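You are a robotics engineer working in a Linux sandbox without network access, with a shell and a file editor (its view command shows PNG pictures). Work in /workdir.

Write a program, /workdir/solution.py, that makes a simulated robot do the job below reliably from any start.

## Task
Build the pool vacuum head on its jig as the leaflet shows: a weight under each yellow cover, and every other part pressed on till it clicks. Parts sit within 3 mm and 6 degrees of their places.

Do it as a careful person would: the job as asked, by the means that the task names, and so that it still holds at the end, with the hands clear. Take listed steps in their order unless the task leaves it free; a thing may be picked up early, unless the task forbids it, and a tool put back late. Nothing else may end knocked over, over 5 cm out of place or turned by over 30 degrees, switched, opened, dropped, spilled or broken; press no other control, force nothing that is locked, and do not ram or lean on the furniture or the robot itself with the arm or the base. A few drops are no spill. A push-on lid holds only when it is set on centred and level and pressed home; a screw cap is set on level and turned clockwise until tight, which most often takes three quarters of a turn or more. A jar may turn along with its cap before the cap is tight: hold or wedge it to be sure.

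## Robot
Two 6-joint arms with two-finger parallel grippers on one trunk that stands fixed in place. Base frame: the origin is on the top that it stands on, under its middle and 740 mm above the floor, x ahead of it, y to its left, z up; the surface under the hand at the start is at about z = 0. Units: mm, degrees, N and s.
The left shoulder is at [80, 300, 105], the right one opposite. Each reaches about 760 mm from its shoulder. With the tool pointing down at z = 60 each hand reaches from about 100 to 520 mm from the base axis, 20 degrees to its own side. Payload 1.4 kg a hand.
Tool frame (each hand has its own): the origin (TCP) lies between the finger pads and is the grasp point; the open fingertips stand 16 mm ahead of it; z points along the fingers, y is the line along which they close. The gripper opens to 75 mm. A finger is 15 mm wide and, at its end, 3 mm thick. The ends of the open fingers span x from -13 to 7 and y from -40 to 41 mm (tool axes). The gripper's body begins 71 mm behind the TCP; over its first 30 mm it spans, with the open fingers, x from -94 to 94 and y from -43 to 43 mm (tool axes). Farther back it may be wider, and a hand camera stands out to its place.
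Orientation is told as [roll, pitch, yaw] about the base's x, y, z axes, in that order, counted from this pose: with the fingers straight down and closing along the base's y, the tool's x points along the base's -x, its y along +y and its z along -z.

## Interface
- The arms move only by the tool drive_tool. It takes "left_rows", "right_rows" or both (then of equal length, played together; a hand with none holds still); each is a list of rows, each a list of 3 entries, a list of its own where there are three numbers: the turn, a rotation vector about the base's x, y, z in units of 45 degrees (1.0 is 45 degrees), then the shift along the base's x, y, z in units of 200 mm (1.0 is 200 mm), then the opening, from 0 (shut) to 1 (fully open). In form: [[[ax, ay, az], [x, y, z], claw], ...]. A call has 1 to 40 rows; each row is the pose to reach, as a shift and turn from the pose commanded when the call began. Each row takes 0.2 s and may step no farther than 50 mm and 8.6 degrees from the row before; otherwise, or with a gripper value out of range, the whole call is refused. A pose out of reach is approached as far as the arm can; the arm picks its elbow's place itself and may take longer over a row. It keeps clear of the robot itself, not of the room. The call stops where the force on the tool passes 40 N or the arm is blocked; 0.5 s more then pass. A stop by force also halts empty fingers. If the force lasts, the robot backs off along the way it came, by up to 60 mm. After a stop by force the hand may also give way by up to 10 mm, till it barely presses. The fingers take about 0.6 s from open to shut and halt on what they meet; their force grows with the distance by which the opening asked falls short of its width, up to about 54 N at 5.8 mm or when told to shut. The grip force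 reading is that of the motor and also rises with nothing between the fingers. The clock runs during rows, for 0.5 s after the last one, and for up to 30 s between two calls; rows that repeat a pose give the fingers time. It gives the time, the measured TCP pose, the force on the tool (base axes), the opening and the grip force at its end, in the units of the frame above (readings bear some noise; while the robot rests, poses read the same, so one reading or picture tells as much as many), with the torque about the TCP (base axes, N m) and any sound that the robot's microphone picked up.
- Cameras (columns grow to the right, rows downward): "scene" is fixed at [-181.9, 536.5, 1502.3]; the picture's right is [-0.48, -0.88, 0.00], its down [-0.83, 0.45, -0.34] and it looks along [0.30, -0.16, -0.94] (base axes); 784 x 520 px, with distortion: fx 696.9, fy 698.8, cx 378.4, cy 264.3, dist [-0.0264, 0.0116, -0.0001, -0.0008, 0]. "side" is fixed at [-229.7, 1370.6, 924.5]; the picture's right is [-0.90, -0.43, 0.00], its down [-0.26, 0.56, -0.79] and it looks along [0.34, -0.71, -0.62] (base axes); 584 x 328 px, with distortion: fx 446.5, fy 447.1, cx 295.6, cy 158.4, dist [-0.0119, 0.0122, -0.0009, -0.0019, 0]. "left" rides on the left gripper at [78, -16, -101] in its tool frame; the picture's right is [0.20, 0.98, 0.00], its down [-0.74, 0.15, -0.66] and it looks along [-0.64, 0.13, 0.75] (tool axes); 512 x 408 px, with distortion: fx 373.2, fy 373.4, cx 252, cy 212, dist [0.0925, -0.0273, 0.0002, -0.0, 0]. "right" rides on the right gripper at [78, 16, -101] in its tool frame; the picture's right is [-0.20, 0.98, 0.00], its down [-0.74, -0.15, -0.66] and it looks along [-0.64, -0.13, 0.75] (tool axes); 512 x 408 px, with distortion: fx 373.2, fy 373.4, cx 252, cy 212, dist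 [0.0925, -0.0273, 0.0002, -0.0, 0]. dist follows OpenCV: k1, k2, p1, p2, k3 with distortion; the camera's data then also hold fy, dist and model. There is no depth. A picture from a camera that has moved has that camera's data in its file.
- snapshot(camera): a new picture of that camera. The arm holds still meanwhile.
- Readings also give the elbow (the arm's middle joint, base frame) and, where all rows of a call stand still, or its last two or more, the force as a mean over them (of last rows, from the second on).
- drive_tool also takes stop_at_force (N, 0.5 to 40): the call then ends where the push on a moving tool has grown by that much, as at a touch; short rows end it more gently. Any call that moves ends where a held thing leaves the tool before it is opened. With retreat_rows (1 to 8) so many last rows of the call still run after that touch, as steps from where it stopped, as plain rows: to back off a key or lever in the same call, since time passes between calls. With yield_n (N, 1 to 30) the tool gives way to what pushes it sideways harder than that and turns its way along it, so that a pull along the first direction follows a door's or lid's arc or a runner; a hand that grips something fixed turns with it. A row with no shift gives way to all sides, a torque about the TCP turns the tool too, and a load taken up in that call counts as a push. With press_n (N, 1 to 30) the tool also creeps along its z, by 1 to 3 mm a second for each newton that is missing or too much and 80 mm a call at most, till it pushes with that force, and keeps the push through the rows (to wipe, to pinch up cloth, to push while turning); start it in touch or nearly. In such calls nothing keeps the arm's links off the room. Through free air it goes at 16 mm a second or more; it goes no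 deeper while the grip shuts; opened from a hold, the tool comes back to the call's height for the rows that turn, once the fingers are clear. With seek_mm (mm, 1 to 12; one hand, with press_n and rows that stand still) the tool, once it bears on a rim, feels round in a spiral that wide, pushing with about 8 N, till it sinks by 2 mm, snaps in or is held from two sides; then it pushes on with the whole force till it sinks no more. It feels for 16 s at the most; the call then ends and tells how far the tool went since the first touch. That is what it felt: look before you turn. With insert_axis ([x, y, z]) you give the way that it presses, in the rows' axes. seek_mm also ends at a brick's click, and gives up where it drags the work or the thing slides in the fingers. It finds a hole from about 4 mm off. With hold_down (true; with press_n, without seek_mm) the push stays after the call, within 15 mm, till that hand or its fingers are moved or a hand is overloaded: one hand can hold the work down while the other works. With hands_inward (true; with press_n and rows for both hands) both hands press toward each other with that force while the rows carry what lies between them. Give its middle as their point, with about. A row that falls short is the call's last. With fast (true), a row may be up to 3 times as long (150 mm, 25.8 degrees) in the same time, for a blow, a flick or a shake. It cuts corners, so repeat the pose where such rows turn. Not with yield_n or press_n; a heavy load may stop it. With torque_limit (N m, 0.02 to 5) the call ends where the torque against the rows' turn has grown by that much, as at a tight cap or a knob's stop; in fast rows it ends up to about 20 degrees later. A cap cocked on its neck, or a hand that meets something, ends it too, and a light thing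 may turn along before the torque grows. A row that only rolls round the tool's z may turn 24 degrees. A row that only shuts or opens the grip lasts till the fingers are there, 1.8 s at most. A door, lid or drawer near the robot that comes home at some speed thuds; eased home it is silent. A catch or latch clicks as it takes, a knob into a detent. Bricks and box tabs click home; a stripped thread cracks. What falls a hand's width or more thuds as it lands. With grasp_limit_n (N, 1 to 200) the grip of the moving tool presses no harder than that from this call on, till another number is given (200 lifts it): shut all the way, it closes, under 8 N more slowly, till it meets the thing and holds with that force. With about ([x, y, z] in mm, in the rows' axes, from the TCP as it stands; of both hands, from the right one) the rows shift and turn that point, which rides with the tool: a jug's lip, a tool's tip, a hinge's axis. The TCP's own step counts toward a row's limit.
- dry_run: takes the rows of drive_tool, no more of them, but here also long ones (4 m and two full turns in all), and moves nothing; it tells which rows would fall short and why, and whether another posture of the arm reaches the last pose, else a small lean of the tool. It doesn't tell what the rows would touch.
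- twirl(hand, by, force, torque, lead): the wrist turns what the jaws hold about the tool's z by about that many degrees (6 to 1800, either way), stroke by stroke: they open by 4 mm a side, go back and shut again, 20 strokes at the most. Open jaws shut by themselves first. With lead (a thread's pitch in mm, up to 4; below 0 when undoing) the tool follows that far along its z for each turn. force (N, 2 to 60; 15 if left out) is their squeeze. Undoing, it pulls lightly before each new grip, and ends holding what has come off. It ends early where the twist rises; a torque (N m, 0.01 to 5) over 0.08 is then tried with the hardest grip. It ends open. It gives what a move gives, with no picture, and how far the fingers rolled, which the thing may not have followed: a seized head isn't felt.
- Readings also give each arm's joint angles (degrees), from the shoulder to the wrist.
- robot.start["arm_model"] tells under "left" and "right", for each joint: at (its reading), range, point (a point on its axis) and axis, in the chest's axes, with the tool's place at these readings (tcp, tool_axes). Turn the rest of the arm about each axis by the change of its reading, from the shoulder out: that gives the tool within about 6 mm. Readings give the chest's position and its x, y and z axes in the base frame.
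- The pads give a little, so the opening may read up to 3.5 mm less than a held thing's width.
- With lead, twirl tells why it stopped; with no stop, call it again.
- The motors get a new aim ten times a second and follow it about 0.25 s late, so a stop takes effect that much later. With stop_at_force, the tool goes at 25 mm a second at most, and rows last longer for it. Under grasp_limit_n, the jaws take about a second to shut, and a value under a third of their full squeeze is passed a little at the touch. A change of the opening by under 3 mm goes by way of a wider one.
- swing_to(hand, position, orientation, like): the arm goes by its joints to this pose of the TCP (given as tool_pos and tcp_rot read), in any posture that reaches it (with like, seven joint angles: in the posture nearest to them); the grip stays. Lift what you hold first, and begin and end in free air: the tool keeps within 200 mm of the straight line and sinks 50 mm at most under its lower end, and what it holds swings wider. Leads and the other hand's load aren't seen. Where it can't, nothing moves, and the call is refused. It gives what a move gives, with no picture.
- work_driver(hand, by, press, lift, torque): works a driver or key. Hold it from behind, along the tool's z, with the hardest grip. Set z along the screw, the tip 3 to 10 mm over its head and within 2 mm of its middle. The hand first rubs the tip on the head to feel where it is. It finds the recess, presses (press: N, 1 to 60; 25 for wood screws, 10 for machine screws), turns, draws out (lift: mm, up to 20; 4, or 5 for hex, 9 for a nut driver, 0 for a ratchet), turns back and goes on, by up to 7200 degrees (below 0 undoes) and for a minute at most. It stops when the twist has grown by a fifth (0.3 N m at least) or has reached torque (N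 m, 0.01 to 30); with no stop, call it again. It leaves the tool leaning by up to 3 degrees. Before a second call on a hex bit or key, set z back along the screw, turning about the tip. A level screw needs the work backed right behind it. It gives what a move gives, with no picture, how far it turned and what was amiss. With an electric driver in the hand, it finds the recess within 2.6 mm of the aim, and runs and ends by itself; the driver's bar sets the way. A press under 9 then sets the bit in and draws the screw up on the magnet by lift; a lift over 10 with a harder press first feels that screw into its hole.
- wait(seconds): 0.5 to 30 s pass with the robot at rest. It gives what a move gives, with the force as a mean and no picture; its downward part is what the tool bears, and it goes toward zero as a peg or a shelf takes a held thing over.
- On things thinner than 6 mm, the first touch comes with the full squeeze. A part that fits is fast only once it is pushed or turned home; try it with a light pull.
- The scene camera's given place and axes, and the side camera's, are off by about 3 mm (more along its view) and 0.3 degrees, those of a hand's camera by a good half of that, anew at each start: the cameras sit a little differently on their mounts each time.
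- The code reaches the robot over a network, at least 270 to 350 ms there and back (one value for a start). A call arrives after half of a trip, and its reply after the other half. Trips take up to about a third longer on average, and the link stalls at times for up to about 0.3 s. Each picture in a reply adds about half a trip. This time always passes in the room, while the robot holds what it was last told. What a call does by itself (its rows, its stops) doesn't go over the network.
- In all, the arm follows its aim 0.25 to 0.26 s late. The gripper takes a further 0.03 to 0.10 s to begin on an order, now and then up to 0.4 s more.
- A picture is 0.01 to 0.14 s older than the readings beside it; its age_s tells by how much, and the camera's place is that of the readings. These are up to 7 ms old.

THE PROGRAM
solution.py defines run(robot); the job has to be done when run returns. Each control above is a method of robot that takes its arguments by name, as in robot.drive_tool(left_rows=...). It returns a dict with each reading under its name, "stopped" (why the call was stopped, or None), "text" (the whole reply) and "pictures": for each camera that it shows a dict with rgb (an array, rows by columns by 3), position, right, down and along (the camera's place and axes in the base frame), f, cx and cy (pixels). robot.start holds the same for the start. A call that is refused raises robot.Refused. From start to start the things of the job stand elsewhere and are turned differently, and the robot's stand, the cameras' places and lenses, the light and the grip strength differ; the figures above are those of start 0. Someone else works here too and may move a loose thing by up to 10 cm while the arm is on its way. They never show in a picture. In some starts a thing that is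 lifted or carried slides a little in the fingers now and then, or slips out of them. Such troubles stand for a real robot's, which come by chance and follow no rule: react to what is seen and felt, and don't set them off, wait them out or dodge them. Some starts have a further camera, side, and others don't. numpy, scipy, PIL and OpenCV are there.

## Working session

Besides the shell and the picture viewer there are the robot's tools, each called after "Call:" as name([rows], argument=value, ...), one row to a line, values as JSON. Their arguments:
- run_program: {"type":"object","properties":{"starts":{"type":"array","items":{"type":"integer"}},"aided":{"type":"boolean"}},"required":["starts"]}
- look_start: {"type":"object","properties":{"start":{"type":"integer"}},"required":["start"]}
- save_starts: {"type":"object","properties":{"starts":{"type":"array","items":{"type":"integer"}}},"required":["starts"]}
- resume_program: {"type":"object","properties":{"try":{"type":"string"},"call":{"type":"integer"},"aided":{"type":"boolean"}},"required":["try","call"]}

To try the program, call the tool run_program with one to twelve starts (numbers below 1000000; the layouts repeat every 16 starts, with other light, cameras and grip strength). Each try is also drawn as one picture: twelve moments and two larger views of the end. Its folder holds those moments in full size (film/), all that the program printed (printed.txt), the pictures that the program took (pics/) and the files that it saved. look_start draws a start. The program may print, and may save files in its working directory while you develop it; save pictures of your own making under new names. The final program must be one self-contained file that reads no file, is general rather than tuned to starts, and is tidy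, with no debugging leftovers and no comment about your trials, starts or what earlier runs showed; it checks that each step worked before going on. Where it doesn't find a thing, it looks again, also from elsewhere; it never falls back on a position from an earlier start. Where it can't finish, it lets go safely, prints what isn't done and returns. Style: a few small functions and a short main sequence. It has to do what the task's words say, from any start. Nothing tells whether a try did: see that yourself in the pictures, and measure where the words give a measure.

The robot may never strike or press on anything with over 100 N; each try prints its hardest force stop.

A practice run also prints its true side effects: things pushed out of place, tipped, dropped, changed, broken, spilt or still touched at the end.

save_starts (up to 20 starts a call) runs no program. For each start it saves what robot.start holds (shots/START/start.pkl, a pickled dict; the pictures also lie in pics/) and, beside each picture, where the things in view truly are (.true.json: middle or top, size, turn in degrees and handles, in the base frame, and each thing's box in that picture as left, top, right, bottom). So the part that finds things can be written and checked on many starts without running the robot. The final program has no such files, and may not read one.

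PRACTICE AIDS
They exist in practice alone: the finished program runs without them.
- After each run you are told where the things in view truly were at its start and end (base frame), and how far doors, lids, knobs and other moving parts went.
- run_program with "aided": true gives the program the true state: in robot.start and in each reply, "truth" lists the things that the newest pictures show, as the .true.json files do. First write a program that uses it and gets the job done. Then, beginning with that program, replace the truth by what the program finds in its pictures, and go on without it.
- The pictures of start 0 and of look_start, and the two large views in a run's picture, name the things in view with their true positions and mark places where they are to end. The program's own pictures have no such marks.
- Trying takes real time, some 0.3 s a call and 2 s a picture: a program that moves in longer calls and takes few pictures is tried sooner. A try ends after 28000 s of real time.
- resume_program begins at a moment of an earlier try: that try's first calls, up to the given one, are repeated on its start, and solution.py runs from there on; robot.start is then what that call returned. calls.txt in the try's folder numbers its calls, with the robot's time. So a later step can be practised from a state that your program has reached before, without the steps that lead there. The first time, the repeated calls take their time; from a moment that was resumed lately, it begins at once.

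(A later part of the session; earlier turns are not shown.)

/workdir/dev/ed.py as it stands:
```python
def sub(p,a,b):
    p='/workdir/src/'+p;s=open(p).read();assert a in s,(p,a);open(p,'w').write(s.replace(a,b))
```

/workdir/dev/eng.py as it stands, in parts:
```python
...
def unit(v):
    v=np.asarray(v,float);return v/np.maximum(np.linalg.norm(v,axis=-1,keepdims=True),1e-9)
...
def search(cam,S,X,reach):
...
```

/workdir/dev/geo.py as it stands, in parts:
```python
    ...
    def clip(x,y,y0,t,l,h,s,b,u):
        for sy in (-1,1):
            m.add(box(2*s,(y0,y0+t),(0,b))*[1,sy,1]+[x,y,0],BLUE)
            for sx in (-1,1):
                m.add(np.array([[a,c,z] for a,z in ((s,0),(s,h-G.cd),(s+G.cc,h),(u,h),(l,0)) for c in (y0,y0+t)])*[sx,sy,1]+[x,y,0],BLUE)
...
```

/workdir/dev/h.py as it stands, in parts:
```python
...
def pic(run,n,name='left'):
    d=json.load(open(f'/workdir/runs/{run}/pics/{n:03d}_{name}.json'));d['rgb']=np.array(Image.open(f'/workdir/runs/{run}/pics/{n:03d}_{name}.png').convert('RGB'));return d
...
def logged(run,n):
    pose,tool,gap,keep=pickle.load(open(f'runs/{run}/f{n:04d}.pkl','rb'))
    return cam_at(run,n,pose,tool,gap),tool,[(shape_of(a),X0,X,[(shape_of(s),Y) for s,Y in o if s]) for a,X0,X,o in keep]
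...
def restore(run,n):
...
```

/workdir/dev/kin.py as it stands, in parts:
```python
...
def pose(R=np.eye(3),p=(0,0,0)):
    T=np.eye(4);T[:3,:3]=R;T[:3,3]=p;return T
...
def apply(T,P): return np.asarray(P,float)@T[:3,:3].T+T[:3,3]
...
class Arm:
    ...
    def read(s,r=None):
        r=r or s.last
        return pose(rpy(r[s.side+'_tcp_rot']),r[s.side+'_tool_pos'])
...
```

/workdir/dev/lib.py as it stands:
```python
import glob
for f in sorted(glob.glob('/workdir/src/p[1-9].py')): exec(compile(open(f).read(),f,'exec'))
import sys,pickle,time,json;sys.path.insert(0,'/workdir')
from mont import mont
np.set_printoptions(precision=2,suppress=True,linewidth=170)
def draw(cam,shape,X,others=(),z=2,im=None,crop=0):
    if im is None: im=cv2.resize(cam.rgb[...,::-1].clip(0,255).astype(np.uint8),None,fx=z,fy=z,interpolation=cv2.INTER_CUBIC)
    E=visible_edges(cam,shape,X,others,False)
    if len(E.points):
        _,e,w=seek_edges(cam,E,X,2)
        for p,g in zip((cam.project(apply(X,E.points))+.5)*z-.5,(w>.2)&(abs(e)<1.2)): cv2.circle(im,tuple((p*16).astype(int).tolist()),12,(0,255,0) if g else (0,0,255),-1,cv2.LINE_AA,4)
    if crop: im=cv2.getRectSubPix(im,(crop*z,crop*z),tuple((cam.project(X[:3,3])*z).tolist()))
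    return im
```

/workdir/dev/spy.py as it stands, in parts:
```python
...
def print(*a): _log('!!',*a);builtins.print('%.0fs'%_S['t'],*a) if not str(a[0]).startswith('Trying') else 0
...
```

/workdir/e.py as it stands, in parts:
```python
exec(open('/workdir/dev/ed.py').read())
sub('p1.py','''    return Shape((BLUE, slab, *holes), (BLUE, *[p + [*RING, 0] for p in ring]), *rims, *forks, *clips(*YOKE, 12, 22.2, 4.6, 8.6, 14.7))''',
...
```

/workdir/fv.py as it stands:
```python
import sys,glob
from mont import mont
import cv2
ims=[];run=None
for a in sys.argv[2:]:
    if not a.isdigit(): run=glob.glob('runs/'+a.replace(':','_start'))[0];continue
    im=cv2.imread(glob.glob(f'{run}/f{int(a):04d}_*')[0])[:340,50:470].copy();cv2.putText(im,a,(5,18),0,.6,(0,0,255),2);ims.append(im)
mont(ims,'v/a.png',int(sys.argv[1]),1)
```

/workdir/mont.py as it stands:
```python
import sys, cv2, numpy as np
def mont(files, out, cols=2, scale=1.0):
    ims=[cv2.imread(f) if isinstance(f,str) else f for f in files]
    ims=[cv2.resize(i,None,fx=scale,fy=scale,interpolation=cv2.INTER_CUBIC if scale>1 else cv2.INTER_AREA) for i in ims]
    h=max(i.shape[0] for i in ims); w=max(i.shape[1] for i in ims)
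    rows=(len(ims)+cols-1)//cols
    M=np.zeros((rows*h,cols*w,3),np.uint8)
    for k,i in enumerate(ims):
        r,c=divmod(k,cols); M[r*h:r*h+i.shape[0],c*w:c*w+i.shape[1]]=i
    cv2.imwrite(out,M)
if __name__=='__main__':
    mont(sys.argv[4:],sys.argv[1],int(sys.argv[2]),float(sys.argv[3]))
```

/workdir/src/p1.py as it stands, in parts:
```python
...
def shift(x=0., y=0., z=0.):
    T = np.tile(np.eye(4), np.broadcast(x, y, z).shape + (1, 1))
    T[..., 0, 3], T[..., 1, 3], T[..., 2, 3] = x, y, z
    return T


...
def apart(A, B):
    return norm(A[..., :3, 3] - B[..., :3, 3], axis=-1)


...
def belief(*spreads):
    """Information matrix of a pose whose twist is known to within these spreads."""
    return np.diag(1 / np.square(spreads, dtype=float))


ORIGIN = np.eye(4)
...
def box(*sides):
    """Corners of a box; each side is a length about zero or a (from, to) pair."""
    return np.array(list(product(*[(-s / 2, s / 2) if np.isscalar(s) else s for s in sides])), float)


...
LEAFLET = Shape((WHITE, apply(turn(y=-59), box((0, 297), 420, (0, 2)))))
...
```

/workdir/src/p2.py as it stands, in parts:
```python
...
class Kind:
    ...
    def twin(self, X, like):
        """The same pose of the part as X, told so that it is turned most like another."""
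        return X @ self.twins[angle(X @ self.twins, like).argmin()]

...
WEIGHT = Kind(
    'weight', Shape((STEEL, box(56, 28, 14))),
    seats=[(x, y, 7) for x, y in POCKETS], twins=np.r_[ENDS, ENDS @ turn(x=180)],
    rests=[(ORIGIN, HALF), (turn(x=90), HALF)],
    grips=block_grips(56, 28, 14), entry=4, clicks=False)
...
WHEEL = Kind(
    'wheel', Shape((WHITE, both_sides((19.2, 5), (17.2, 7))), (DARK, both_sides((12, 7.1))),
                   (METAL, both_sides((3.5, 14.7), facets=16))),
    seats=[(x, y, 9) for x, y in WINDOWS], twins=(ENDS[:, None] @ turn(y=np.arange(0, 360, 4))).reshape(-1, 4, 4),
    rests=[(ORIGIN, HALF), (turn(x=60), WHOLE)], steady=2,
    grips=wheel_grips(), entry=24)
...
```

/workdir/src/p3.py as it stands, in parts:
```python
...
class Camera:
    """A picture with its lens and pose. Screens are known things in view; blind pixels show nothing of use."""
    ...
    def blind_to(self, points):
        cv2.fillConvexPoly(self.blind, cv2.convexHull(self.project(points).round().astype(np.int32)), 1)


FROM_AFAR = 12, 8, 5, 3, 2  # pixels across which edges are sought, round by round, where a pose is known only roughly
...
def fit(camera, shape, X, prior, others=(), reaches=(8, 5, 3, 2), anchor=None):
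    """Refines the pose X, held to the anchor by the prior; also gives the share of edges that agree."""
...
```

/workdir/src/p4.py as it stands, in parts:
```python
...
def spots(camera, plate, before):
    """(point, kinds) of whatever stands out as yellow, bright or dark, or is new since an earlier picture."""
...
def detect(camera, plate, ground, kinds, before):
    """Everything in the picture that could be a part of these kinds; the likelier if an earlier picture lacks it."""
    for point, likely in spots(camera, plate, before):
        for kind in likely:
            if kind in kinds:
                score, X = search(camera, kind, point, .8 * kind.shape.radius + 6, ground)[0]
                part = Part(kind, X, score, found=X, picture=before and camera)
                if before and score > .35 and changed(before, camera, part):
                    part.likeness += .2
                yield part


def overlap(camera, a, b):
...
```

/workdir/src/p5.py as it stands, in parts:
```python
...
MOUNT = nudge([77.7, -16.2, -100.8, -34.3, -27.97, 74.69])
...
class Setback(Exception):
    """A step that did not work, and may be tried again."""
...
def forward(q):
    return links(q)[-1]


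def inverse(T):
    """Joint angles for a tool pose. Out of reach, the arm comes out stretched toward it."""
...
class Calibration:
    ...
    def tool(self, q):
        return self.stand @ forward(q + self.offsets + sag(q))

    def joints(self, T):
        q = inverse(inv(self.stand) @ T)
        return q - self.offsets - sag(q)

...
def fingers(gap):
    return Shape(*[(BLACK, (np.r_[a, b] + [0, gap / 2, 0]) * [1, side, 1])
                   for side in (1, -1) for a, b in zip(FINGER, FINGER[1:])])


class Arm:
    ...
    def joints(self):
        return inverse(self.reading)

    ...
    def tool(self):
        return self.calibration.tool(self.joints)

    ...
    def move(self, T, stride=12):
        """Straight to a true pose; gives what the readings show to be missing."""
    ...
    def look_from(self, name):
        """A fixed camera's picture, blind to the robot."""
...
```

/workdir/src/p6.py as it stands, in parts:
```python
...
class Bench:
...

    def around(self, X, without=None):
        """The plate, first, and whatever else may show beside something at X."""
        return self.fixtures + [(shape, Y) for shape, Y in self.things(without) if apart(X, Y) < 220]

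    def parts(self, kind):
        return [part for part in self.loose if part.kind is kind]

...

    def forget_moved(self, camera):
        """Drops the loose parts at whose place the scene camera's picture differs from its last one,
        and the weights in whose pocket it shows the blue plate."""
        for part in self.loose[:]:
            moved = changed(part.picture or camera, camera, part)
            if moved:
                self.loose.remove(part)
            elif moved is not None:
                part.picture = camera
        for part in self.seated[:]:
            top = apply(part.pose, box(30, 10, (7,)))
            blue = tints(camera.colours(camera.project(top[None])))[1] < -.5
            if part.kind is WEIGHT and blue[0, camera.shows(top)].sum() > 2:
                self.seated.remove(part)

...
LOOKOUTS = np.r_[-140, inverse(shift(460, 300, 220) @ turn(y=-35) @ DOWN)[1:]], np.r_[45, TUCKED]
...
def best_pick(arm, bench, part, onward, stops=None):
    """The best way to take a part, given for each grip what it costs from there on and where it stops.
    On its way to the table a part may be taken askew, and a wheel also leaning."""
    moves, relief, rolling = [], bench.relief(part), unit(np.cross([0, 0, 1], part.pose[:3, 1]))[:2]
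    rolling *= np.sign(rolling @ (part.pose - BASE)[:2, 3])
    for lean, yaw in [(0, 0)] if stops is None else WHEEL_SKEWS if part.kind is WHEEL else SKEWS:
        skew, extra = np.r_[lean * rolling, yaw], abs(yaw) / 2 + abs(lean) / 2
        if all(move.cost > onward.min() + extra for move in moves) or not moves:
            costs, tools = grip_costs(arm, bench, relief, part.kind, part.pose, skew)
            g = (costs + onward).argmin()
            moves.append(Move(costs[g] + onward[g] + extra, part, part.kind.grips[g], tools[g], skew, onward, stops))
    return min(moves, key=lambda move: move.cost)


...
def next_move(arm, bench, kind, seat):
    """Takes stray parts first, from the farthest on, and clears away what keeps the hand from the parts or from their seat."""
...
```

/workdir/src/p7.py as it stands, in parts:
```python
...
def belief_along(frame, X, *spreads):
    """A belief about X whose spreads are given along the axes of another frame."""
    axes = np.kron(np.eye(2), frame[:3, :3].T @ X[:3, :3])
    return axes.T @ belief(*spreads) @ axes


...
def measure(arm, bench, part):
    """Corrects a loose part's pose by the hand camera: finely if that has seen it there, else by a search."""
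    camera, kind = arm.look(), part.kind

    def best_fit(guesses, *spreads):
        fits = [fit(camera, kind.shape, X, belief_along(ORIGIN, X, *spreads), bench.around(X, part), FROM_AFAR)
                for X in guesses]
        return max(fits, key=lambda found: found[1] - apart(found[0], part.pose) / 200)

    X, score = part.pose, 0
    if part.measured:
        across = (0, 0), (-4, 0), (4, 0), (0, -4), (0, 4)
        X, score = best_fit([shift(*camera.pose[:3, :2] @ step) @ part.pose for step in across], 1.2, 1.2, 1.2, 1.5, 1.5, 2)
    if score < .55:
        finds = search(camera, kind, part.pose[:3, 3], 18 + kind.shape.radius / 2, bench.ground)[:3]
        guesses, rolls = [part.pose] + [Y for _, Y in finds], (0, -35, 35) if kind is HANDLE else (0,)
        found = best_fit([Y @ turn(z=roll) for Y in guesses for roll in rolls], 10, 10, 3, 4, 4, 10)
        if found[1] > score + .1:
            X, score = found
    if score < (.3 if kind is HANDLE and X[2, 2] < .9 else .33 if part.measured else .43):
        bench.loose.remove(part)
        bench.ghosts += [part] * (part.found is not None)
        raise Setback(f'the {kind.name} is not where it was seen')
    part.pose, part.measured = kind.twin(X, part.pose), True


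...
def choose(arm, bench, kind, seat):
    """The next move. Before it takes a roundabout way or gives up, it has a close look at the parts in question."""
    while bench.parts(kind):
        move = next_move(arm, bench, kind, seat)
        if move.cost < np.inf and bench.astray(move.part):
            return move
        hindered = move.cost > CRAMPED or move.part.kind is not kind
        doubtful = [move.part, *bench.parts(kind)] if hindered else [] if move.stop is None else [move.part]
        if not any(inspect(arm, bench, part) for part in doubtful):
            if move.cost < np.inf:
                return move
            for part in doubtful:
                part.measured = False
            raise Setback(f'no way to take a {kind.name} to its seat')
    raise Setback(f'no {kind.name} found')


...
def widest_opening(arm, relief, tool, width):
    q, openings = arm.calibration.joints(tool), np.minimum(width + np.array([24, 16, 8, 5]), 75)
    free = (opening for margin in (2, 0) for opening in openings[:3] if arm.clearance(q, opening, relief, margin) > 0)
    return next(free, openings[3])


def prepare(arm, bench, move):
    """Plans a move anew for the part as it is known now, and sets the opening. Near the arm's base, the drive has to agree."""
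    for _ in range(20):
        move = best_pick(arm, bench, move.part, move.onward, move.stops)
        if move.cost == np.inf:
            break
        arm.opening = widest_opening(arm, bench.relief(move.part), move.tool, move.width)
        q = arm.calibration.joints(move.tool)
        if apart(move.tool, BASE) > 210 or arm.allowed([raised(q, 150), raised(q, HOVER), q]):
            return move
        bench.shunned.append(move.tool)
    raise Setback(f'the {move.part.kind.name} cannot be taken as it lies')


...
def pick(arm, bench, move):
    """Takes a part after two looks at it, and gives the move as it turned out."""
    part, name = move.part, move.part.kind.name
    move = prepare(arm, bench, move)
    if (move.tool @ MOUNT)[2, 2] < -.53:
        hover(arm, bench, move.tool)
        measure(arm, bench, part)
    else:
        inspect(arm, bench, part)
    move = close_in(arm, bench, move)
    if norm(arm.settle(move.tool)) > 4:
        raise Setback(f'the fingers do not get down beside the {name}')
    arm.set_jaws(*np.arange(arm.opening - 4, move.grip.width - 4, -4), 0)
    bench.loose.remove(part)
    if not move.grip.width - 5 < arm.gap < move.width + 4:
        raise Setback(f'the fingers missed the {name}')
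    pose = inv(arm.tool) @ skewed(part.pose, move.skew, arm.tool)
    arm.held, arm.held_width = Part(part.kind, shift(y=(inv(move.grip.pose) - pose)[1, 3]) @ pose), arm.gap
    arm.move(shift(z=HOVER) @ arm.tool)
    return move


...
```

```bash
cd /workdir; cat > t72.py <<'E'
exec(open('dev/h.py').read())
from mont import mont
run='038_start189'
a,b=restore(run,780)
P=np.array([66,492,19.])
ims=[]
for c in (784,790,821):
    p=pic(run,c);cam=Camera(p)
    T=cam.pose@inv(MOUNT);cam.pose=a.calibration.tool(inverse(T))@a.calibration.mount;cam.blind[360:]=1;cam.screens=[(fingers(75),cam.pose@inv(a.calibration.mount))]
    sp=[(p.round(),[k.name for k in ks]) for p,ks in spots(cam,b.plate,None) if norm((p-P)[:2])<45]
    print(c,sp)
    r=search(cam,WHEEL,P,25,b.ground)[:3]
    print([(round(float(s),2),X[:3,3].round(),X[:3,1].round(2)) for s,X in r])
    X,s=fit(cam,WHEEL.shape,r[0][1],belief_along(ORIGIN,r[0][1],10,10,3,4,4,10),b.around(r[0][1]),FROM_AFAR);print('fit',s,X[:3,3].round())
    ims.append(p['rgb'][:,:,::-1].copy())
mont(ims,'v/a.png',3,1)
E
python t72.py; grep -n -B2 -A3 "not where" runs/038_start179/out.txt | cut -c1-200
```

```text
784 [(array([ 42., 498.,  15.]), ['wheel', 'hose cuff']), (array([ 86., 498.,  15.]), ['weight'])]
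[(0.36, array([ 65., 496.,  19.]), array([0.69, 0.73, 0.  ])), (0.34, array([ 66., 499.,  19.]), array([0.85, 0.52, 0.  ])), (0.28, array([ 67., 494.,  19.]), array([0.48, 0.88, 0.  ]))]
fit 0.7219263720266421 [ 65. 496.  18.]
790 [(array([ 62., 534.,  15.]), ['wheel', 'hose cuff']), (array([ 66., 486.,  15.]), ['weight']), (array([ 62., 482.,  15.]), ['handle'])]
[(0.4, array([ 99., 498.,  19.]), array([ 0.46, -0.89,  0.  ])), (0.39, array([101., 497.,  19.]), array([ 0.68, -0.74,  0.  ])), (0.37, array([ 97., 500.,  19.]), array([ 0.22, -0.98,  0.  ]))]
fit 0.39185063561828093 [ 98. 494.  19.]
821 [(array([ 50., 490.,  15.]), ['wheel', 'hose cuff']), (array([ 82., 498.,  15.]), ['weight']), (array([ 82., 502.,  15.]), ['handle'])]
[(0.42, array([ 65., 497.,  19.]), array([0.73, 0.68, 0.  ])), (0.35, array([ 64., 500.,  19.]), array([0.88, 0.47, 0.  ])), (0.34, array([ 67., 496.,  19.]), array([0.53, 0.85, 0.  ]))]
fit 0.8092117820542304 [ 64. 496.  18.]
214-   inspected wheel [102. 760.  19.] q [-87.  32.  74.  66.  88.  86.]
215- picked None gap 75.0
216:!! Trying again: the wheel is not where it was seen.
217-   found whe [102 760  19] 0.51;
218-1220s cpu 232 call 623 survey [0, 0, 0, 0, 0] seated 13
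219- plan wheel at [102. 760.  19.] like 0.51 cost 6 w 14 skew [0. 0. 0.] q [-87.  38.  72.  58.  74. -53.] stop None
--
221-   inspected wheel [102. 760.  19.] q [-87.  32.  74.  66.  88.  86.]
222- picked None gap 75.0
223:!! Trying again: the wheel is not where it was seen.
224-1244s cpu 239 call 631 survey [0, 0, 1, 0, 0] seated 13
225- plan wheel at [341. 781.  19.] like 0.64 cost 8 w 14 skew [0. 0. 0.] q [-70.  49.  62.  44.  48. -55.] stop None
226-  #634 m_whe 0.70/4 [-1.   3.5 -2.3] [5.4 1.1 8.5]
```

View /workdir/v/a.png

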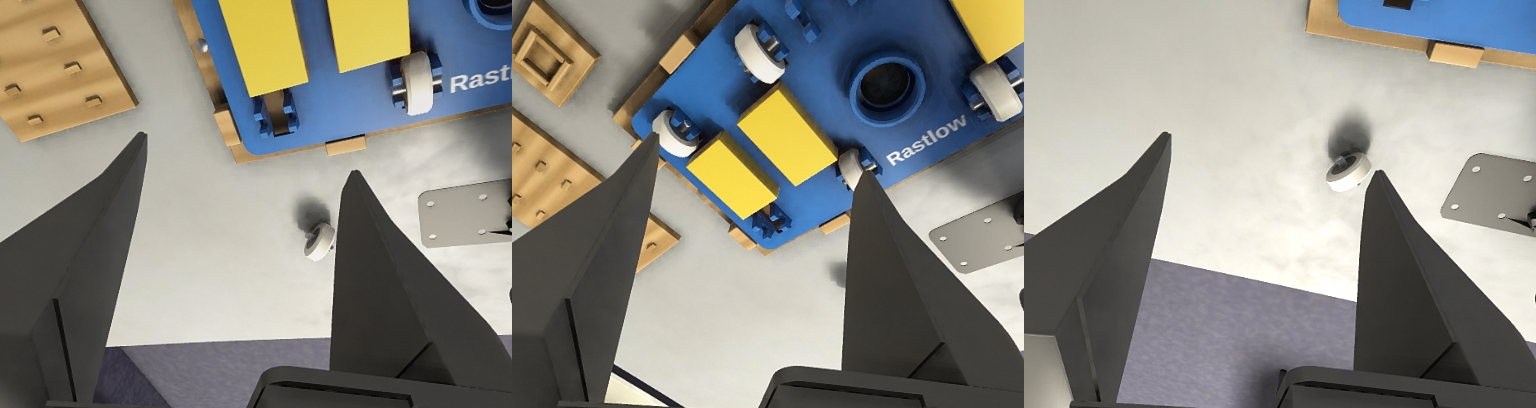

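```bash
cd /workdir; sed -n 208,222p runs/038_start179/out.txt | cut -c1-200; ls runs/038_start179/f06[12]*.jpg; python fv.py 4 038:179 $(ls runs/038_start179/f06[12]*.jpg | sed 's/.*\/f0*\([0-9]*\)_.*/\1/' | tail -4)
```

```text
  #590 seat (0.79 0.81) 0.79/2 [-0.9 -0.1 -0.3] [0.3 0.  0. ] 0.65/1 [ 0.9 -0.1  0.4] [-0.2  0.1  0. ]
  #593 seat (0.83 0.83) 0.83/2 [-0.2  0.  -0.1] [ 0.2 -0.  -0. ] 0.66/1 [0.7 0.7 0.5] [-0.2  0.2  0.2]
 pressed wheel True [-0.7 -0.1  0.4] lead [ 0.4  2.1 -0.4] lags -1.0 -0.2 0.2 -0.1 0.1 1.0 0.4 0.7 -0.4 0.3 0.5 0.3 0.2 -0.3 0.7 -0.0 -0.3 -0.4 -0.6 -0.7*
1204s cpu 226 call 618 survey [0, 0, 0, 0, 0] seated 13
 plan wheel at [102. 760.  19.] like 0.64 cost 6 w 14 skew [0. 0. 0.] q [-87.  38.  72.  58.  74. -53.] stop None
  #620 m_whe 0.43/4 [-1.4  1.5  1. ] [ 1.   0.5 -9.5]
   inspected wheel [102. 760.  19.] q [-87.  32.  74.  66.  88.  86.]
 picked None gap 75.0
!! Trying again: the wheel is not where it was seen.
   found whe [102 760  19] 0.51;
1220s cpu 232 call 623 survey [0, 0, 0, 0, 0] seated 13
 plan wheel at [102. 760.  19.] like 0.51 cost 6 w 14 skew [0. 0. 0.] q [-87.  38.  72.  58.  74. -53.] stop None
  #625 m_whe 0.41/4 [-0.5  1.4  0.7] [  0.7   0.5 -10.9]
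   inspected wheel [102. 760.  19.] q [-87.  32.  74.  66.  88.  86.]
 picked None gap 75.0
runs/038_start179/f0620_m_whe.jpg
runs/038_start179/f0625_m_whe.jpg
```

View /workdir/v/a.png

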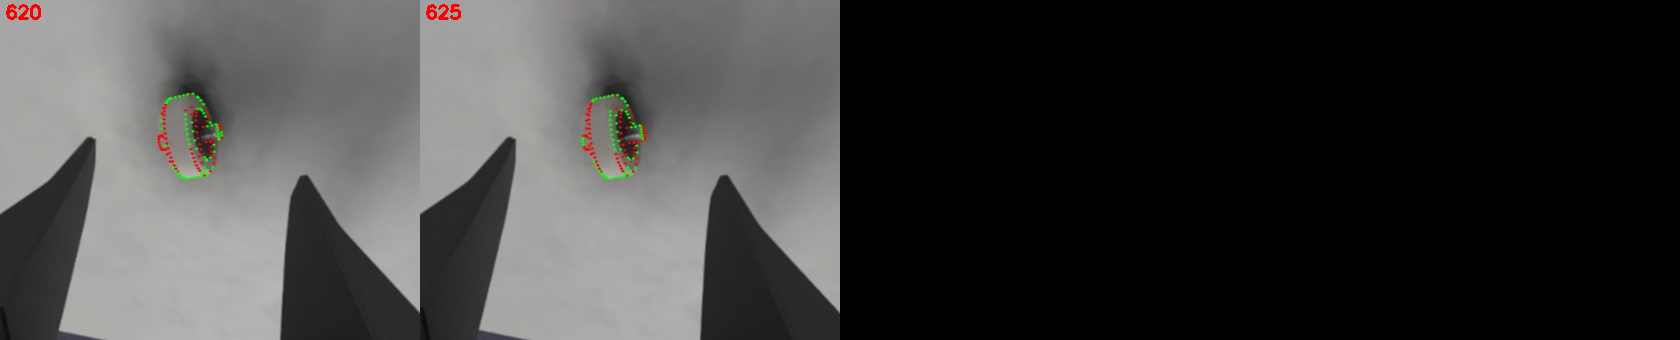

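```bash
cd /workdir; cat > t73.py <<'E'
import glob,re,cv2
from mont import mont
ims=[];low=[]
for f in sorted(glob.glob('runs/03[0-9]_start*/out.txt')):
    L=open(f).read().split('\n');run=f[:-8]
    for i,l in enumerate(L):
        m=re.match(r'  #(\d+) m_(\w+) ([\d.]+)/',l)
        if m and .2<float(m.group(3))<.47 and m.group(2)!='han':
            rej=any('not where' in x for x in L[i+1:i+4])
            g=glob.glob(f'{run}/f{int(m.group(1)):04d}_*')
            low.append((float(m.group(3)),run[5:],m.group(1),m.group(2),rej,g[0] if g else None))
low.sort()
for r in low: print(r[:5])
for r in low[:48]:
    if r[5]:
        im=cv2.imread(r[5])[:300,80:420].copy();cv2.putText(im,f'{r[0]} {r[1][9:]} {r[3]}',(5,22),0,.8,(0,0,255),2);ims.append(cv2.resize(im,None,fx=.6,fy=.6))
mont(ims,'v/a.png',8,1)
E
python t73.py | tr '\n' ' ' | cut -c1-3000
```

```text
(0.21, '038_start183', '754', 'whe', True) (0.21, '038_start185', '329', 'whe', True) (0.22, '038_start167', '663', 'whe', True) (0.41, '038_start179', '625', 'whe', True) (0.43, '038_start179', '620', 'whe', True) (0.45, '038_start186', '208', 'wei', True) 
```

View /workdir/v/a.png

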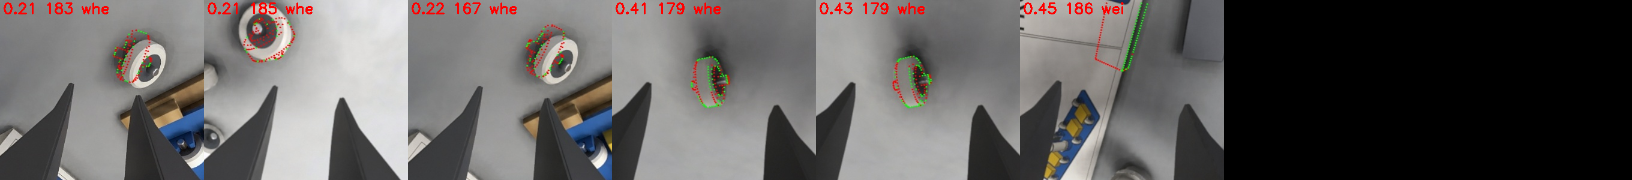

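```bash
cd /workdir; ls shots | tr '\n' ' '; ls shots/0 shots/0/pics 2>/dev/null; cat > t74.py <<'E'
exec(open('dev/h.py').read())
import sys
res=[]
for run in sorted(glob.glob('runs/03[48]_start*')):
    run=run[5:]
    try: a,b=restore(run,0)
    except Exception as e: continue
    sc=sorted(int(f.split('_')[0]) for f in os.listdir(f'runs/{run}/pics') if f.endswith('scene.png'))
    class R:
        def snapshot(s,camera): return {'pictures':{'scene':pic(run,sc[1],'scene')}}
    a.robot=R();a.reading=forward(LOOKOUTS[0])
    cam=a.look_from('scene')
    cam.blind_to(apply(b.leaflet[1], np.r_[LEAFLET.points, box((0, 180), 424, (0,))]))
    cam.blind_to(box((-300, -55), (-300, 1000), (0,)))
    out=[]
    for p in detect(cam,b.plate,b.ground,[WHEEL],None):
        if p.likeness>.28:
            X,s=fit(cam,WHEEL.shape,p.pose,belief_along(ORIGIN,p.pose,4,4,.5,4,4,10),b.fixtures,(3,2))
            near=[q.kind.name[:3] for q in b.loose if apart(q.pose,p.pose)<(25 if q.kind is WHEEL else 45)]
            out.append((near[0] if near else '???',round(float(p.likeness),2),round(s,2),p.pose[:2,3].round().astype(int).tolist()))
    print(run[4:],'true',sorted((o[1],o[2]) for o in out if o[0]=='whe')[:3],'other',[o for o in out if o[0]!='whe' and o[0]!='hos'])
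E
python t74.py 2>&1 | sed 's/np.float64//g'
```

```text
0 1 10 11 12 13 14 15 2 3 33 34 37 38 4 41 5 6 7 8 9 shots/0:
pics
start.pkl

shots/0/pics:
000_left.json
000_left.png
000_left.true.json
000_right.json
000_right.png
000_right.true.json
000_scene.json
000_scene.png
000_scene.true.json
000_side.json
000_side.png
000_side.true.json
start160 true [(0.53, (0.58)), (0.61, (0.76)), (0.64, (0.75))] other []
start164 true [(0.67, (0.76)), (0.69, (0.78)), (0.69, (0.85))] other []
start167 true [(0.49, (0.72)), (0.56, (0.65)), (0.64, (0.71))] other []
start168 true [(0.51, (0.62)), (0.54, (0.71)), (0.61, (0.72))] other []
start169 true [(0.63, (0.62)), (0.64, (0.77)), (0.66, (0.84))] other []
start171 true [(0.58, (0.78)), (0.59, (0.7)), (0.62, (0.89))] other []
start172 true [(0.54, (0.7)), (0.59, (0.72)), (0.59, (0.8))] other [('???', 0.33, (0.38), [361, 829])]
start174 true [(0.56, (0.78)), (0.6, (0.71)), (0.63, (0.62))] other [('???', 0.31, (0.39), [425, 326])]
start3201 true [(0.6, (0.71)), (0.6, (0.71)), (0.61, (0.81))] other []
start3217 true [(0.66, (0.62)), (0.72, (0.61)), (0.72, (0.72))] other []
start167 true [(0.49, (0.72)), (0.55, (0.64)), (0.64, (0.63))] other []
start177 true [(0.65, (0.66)), (0.68, (0.81)), (0.72, (0.65))] other [('???', 0.31, (0.4), [589, 639]), ('???', 0.31, (0.73), [712, 100])]
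start178 true [(0.62, (0.62)), (0.65, (0.76)), (0.68, (0.69))] other []
start179 true [(0.57, (0.58)), (0.64, (0.77)), (0.64, (0.8))] other [('???', 0.38, (0.39), [-3, -84])]
start182 true [(0.49, (0.63)), (0.56, (0.54)), (0.56, (0.64))] other []
start183 true [(0.6, (0.66)), (0.64, (0.63)), (0.67, (0.7))] other []
start184 true [(0.55, (0.77)), (0.58, (0.73)), (0.59, (0.69))] other []
start185 true [(0.6, (0.57)), (0.63, (0.74)), (0.67, (0.78))] other []
start186 true [(0.6, (0.8)), (0.63, (0.58)), (0.66, (0.79))] other []
start189 true [(0.53, (0.79)), (0.56, (0.68)), (0.61, (0.65))] other [('???', 0.38, (0.76), [65, 496])]
start190 true [(0.61, (0.79)), (0.66, (0.56)), (0.7, (0.66))] other []
start3217 true [(0.66, (0.62)), (0.72, (0.61)), (0.72, (0.72))] other []
```

```bash
cd /workdir; cp -r src src_bak8; cat > e9.py <<'E'
exec(open('/workdir/dev/ed.py').read())
sub('p4.py','''    """Everything in the picture that could be a part of these kinds; the likelier if an earlier picture lacks it."""
''','''    """Everything in the picture that could be a part of these kinds. A find is the likelier if an earlier picture
    lacks it and, as a wheel can be hardly brighter than the bench, if its edges fit."""
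''')
sub('p4.py','''                    part.likeness += .2
''','''                    part.likeness += .2
                if kind is WHEEL and .3 < score < .5:
                    part.likeness += max(0, fit(camera, kind.shape, X, belief(4, 4, 4, 6, 6, 6), reaches=(5, 3, 2))[1] - .6)
''')
sub('p6.py','''    def around(self, X, without=None):
''','''    def relief_by(self, part):
        """The relief for taking a part. Where that seems sunk into the table, the hand is higher than it is thought to be."""
        relief = self.relief(part)
        relief.heights += np.clip(apply(part.pose, part.kind.shape.points)[:, 2].min(), -5, 0)
        return relief

    def around(self, X, without=None):
''')
sub('p6.py','''    def forget_moved(self, camera):
''','''    def dismiss(self, part):
        """Drops a loose part that is not to be had where it was found."""
        self.loose.remove(part)
        self.ghosts += [part] * (part.found is not None)

    def forget_moved(self, camera):
''')
sub('p6.py','''[], bench.relief(part), unit(''','''[], bench.relief_by(part), unit(''')
sub('p7.py','''widest_opening(arm, bench.relief(move.part), move.tool''','''widest_opening(arm, bench.relief_by(move.part), move.tool''')
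sub('p7.py','''.33 if part.measured else .43):
        bench.loose.remove(part)
        bench.ghosts += [part] * (part.found is not None)
''','''.33 if part.measured or kind is WHEEL else .43):
        bench.dismiss(part)
''')
sub('p7.py','''            for part in doubtful:
                part.measured = False
''','''            for part in set(doubtful):
                if not part.measured:
                    bench.dismiss(part)
                part.measured = False
''')
sub('p7.py','''    bench.loose.remove(part)
    if not move.grip.width - 5 < arm.gap < move.width + 4:
        raise Setback(f'the fingers missed the {name}')
''','''    if not move.grip.width - 5 < arm.gap < move.width + 4:
        bench.dismiss(part)
        raise Setback(f'the fingers missed the {name}')
    bench.loose.remove(part)
''')
E
python e9.py; cat dev/lib.py; cat > t75.py <<'E'
exec(open('dev/h.py').read())
run='038_start179'
for n,f in ((24,26),(29,31),(34,36),(39,41),(49,51),(64,66)):
    a,b=restore(run,n)
    cam,tool,fits=logged(run,f)
    w=max(b.parts(WHEEL),key=lambda p:p.pose[0,3]+p.pose[1,3])
    mv=next_move(a,b,WEIGHT,b.plate@shift(*WEIGHT.seats[0]))
    w.pose=WHEEL.twin(fits[0][2],w.pose)
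    m2=best_pick(a,b,w,mv.onward,mv.stops)
    print(n,round(mv.cost),w.pose[:3,3].round(),apply(w.pose,WHEEL.shape.points)[:,2].min().round(1),m2.cost,m2.grip.width,m2.skew.round(),a.calibration.joints(m2.tool).round())
E
python t75.py; sed -i 's/if p.likeness>.28:/if p.likeness>.4:/' t74.py; python t74.py 2>&1 | sed 's/np.float64//g'
```

```text
import glob
for f in sorted(glob.glob('/workdir/src/p[1-9].py')): exec(compile(open(f).read(),f,'exec'))
import sys,pickle,time,json;sys.path.insert(0,'/workdir')
from mont import mont
np.set_printoptions(precision=2,suppress=True,linewidth=170)
def draw(cam,shape,X,others=(),z=2,im=None,crop=0):
    if im is None: im=cv2.resize(cam.rgb[...,::-1].clip(0,255).astype(np.uint8),None,fx=z,fy=z,interpolation=cv2.INTER_CUBIC)
    E=visible_edges(cam,shape,X,others,False)
    if len(E.points):
        _,e,w=seek_edges(cam,E,X,2)
        for p,g in zip((cam.project(apply(X,E.points))+.5)*z-.5,(w>.2)&(abs(e)<1.2)): cv2.circle(im,tuple((p*16).astype(int).tolist()),12,(0,255,0) if g else (0,0,255),-1,cv2.LINE_AA,4)
    if crop: im=cv2.getRectSubPix(im,(crop*z,crop*z),tuple((cam.project(X[:3,3])*z).tolist()))
    return im
24 103 [539. 756.  11.] -3.5 87.66596393741533 38 [0. 0. 0.] [-38.  63.  48.  20. 118.  43.]
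29 40 [533. 764.  11.] -3.6 44.77040460271929 38 [  0.   0. -16.] [-40.  67.  38.  29. 112.  34.]
34 43 [529. 772.  11.] -3.2 43.51906610283896 38 [ 0.  0. -8.] [-40.  68.  35.  30. 115.  38.]
39 48 [525. 778.  11.] -3.1 87.21097807662697 38 [0. 0. 0.] [-41.  61.  51.  16. 112.  37.]
49 87 [517. 791.  12.] -3.0 87.24482627459857 38 [0. 0. 0.] [-43.  62.  51.  15. 110.  35.]
64 88 [506. 810.  11.] -3.8 inf 14 [0. 0. 0.] [-34.  82.  17.  74. 148. -12.]
start160 true [(0.53, (0.58)), (0.61, (0.76)), (0.64, (0.75))] other []
start164 true [(0.67, (0.76)), (0.69, (0.78)), (0.69, (0.85))] other []
start167 true [(0.56, (0.65)), (0.64, (0.71)), (0.65, (0.62))] other []
start168 true [(0.51, (0.62)), (0.54, (0.71)), (0.61, (0.72))] other []
start169 true [(0.63, (0.62)), (0.64, (0.77)), (0.66, (0.84))] other []
start171 true [(0.58, (0.78)), (0.59, (0.7)), (0.62, (0.89))] other []
start172 true [(0.54, (0.7)), (0.59, (0.72)), (0.59, (0.8))] other []
start174 true [(0.56, (0.78)), (0.6, (0.71)), (0.63, (0.62))] other []
start3201 true [(0.6, (0.71)), (0.6, (0.71)), (0.61, (0.81))] other []
start3217 true [(0.66, (0.62)), (0.72, (0.61)), (0.72, (0.72))] other []
start167 true [(0.55, (0.64)), (0.64, (0.63)), (0.64, (0.71))] other []
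start177 true [(0.65, (0.66)), (0.68, (0.81)), (0.72, (0.65))] other [('???', 0.44, (0.73), [712, 100])]
start178 true [(0.62, (0.62)), (0.65, (0.76)), (0.68, (0.69))] other []
start179 true [(0.57, (0.58)), (0.64, (0.77)), (0.64, (0.8))] other []
start182 true [(0.53, (0.63)), (0.56, (0.54)), (0.56, (0.64))] other []
start183 true [(0.6, (0.66)), (0.64, (0.63)), (0.67, (0.7))] other []
start184 true [(0.55, (0.77)), (0.58, (0.73)), (0.59, (0.69))] other []
start185 true [(0.6, (0.57)), (0.63, (0.74)), (0.67, (0.78))] other []
start186 true [(0.6, (0.8)), (0.63, (0.58)), (0.66, (0.79))] other []
start189 true [(0.53, (0.79)), (0.56, (0.68)), (0.61, (0.65))] other [('???', 0.55, (0.76), [65, 496])]
start190 true [(0.61, (0.79)), (0.66, (0.56)), (0.7, (0.66))] other []
start3217 true [(0.66, (0.62)), (0.72, (0.61)), (0.72, (0.72))] other []
```

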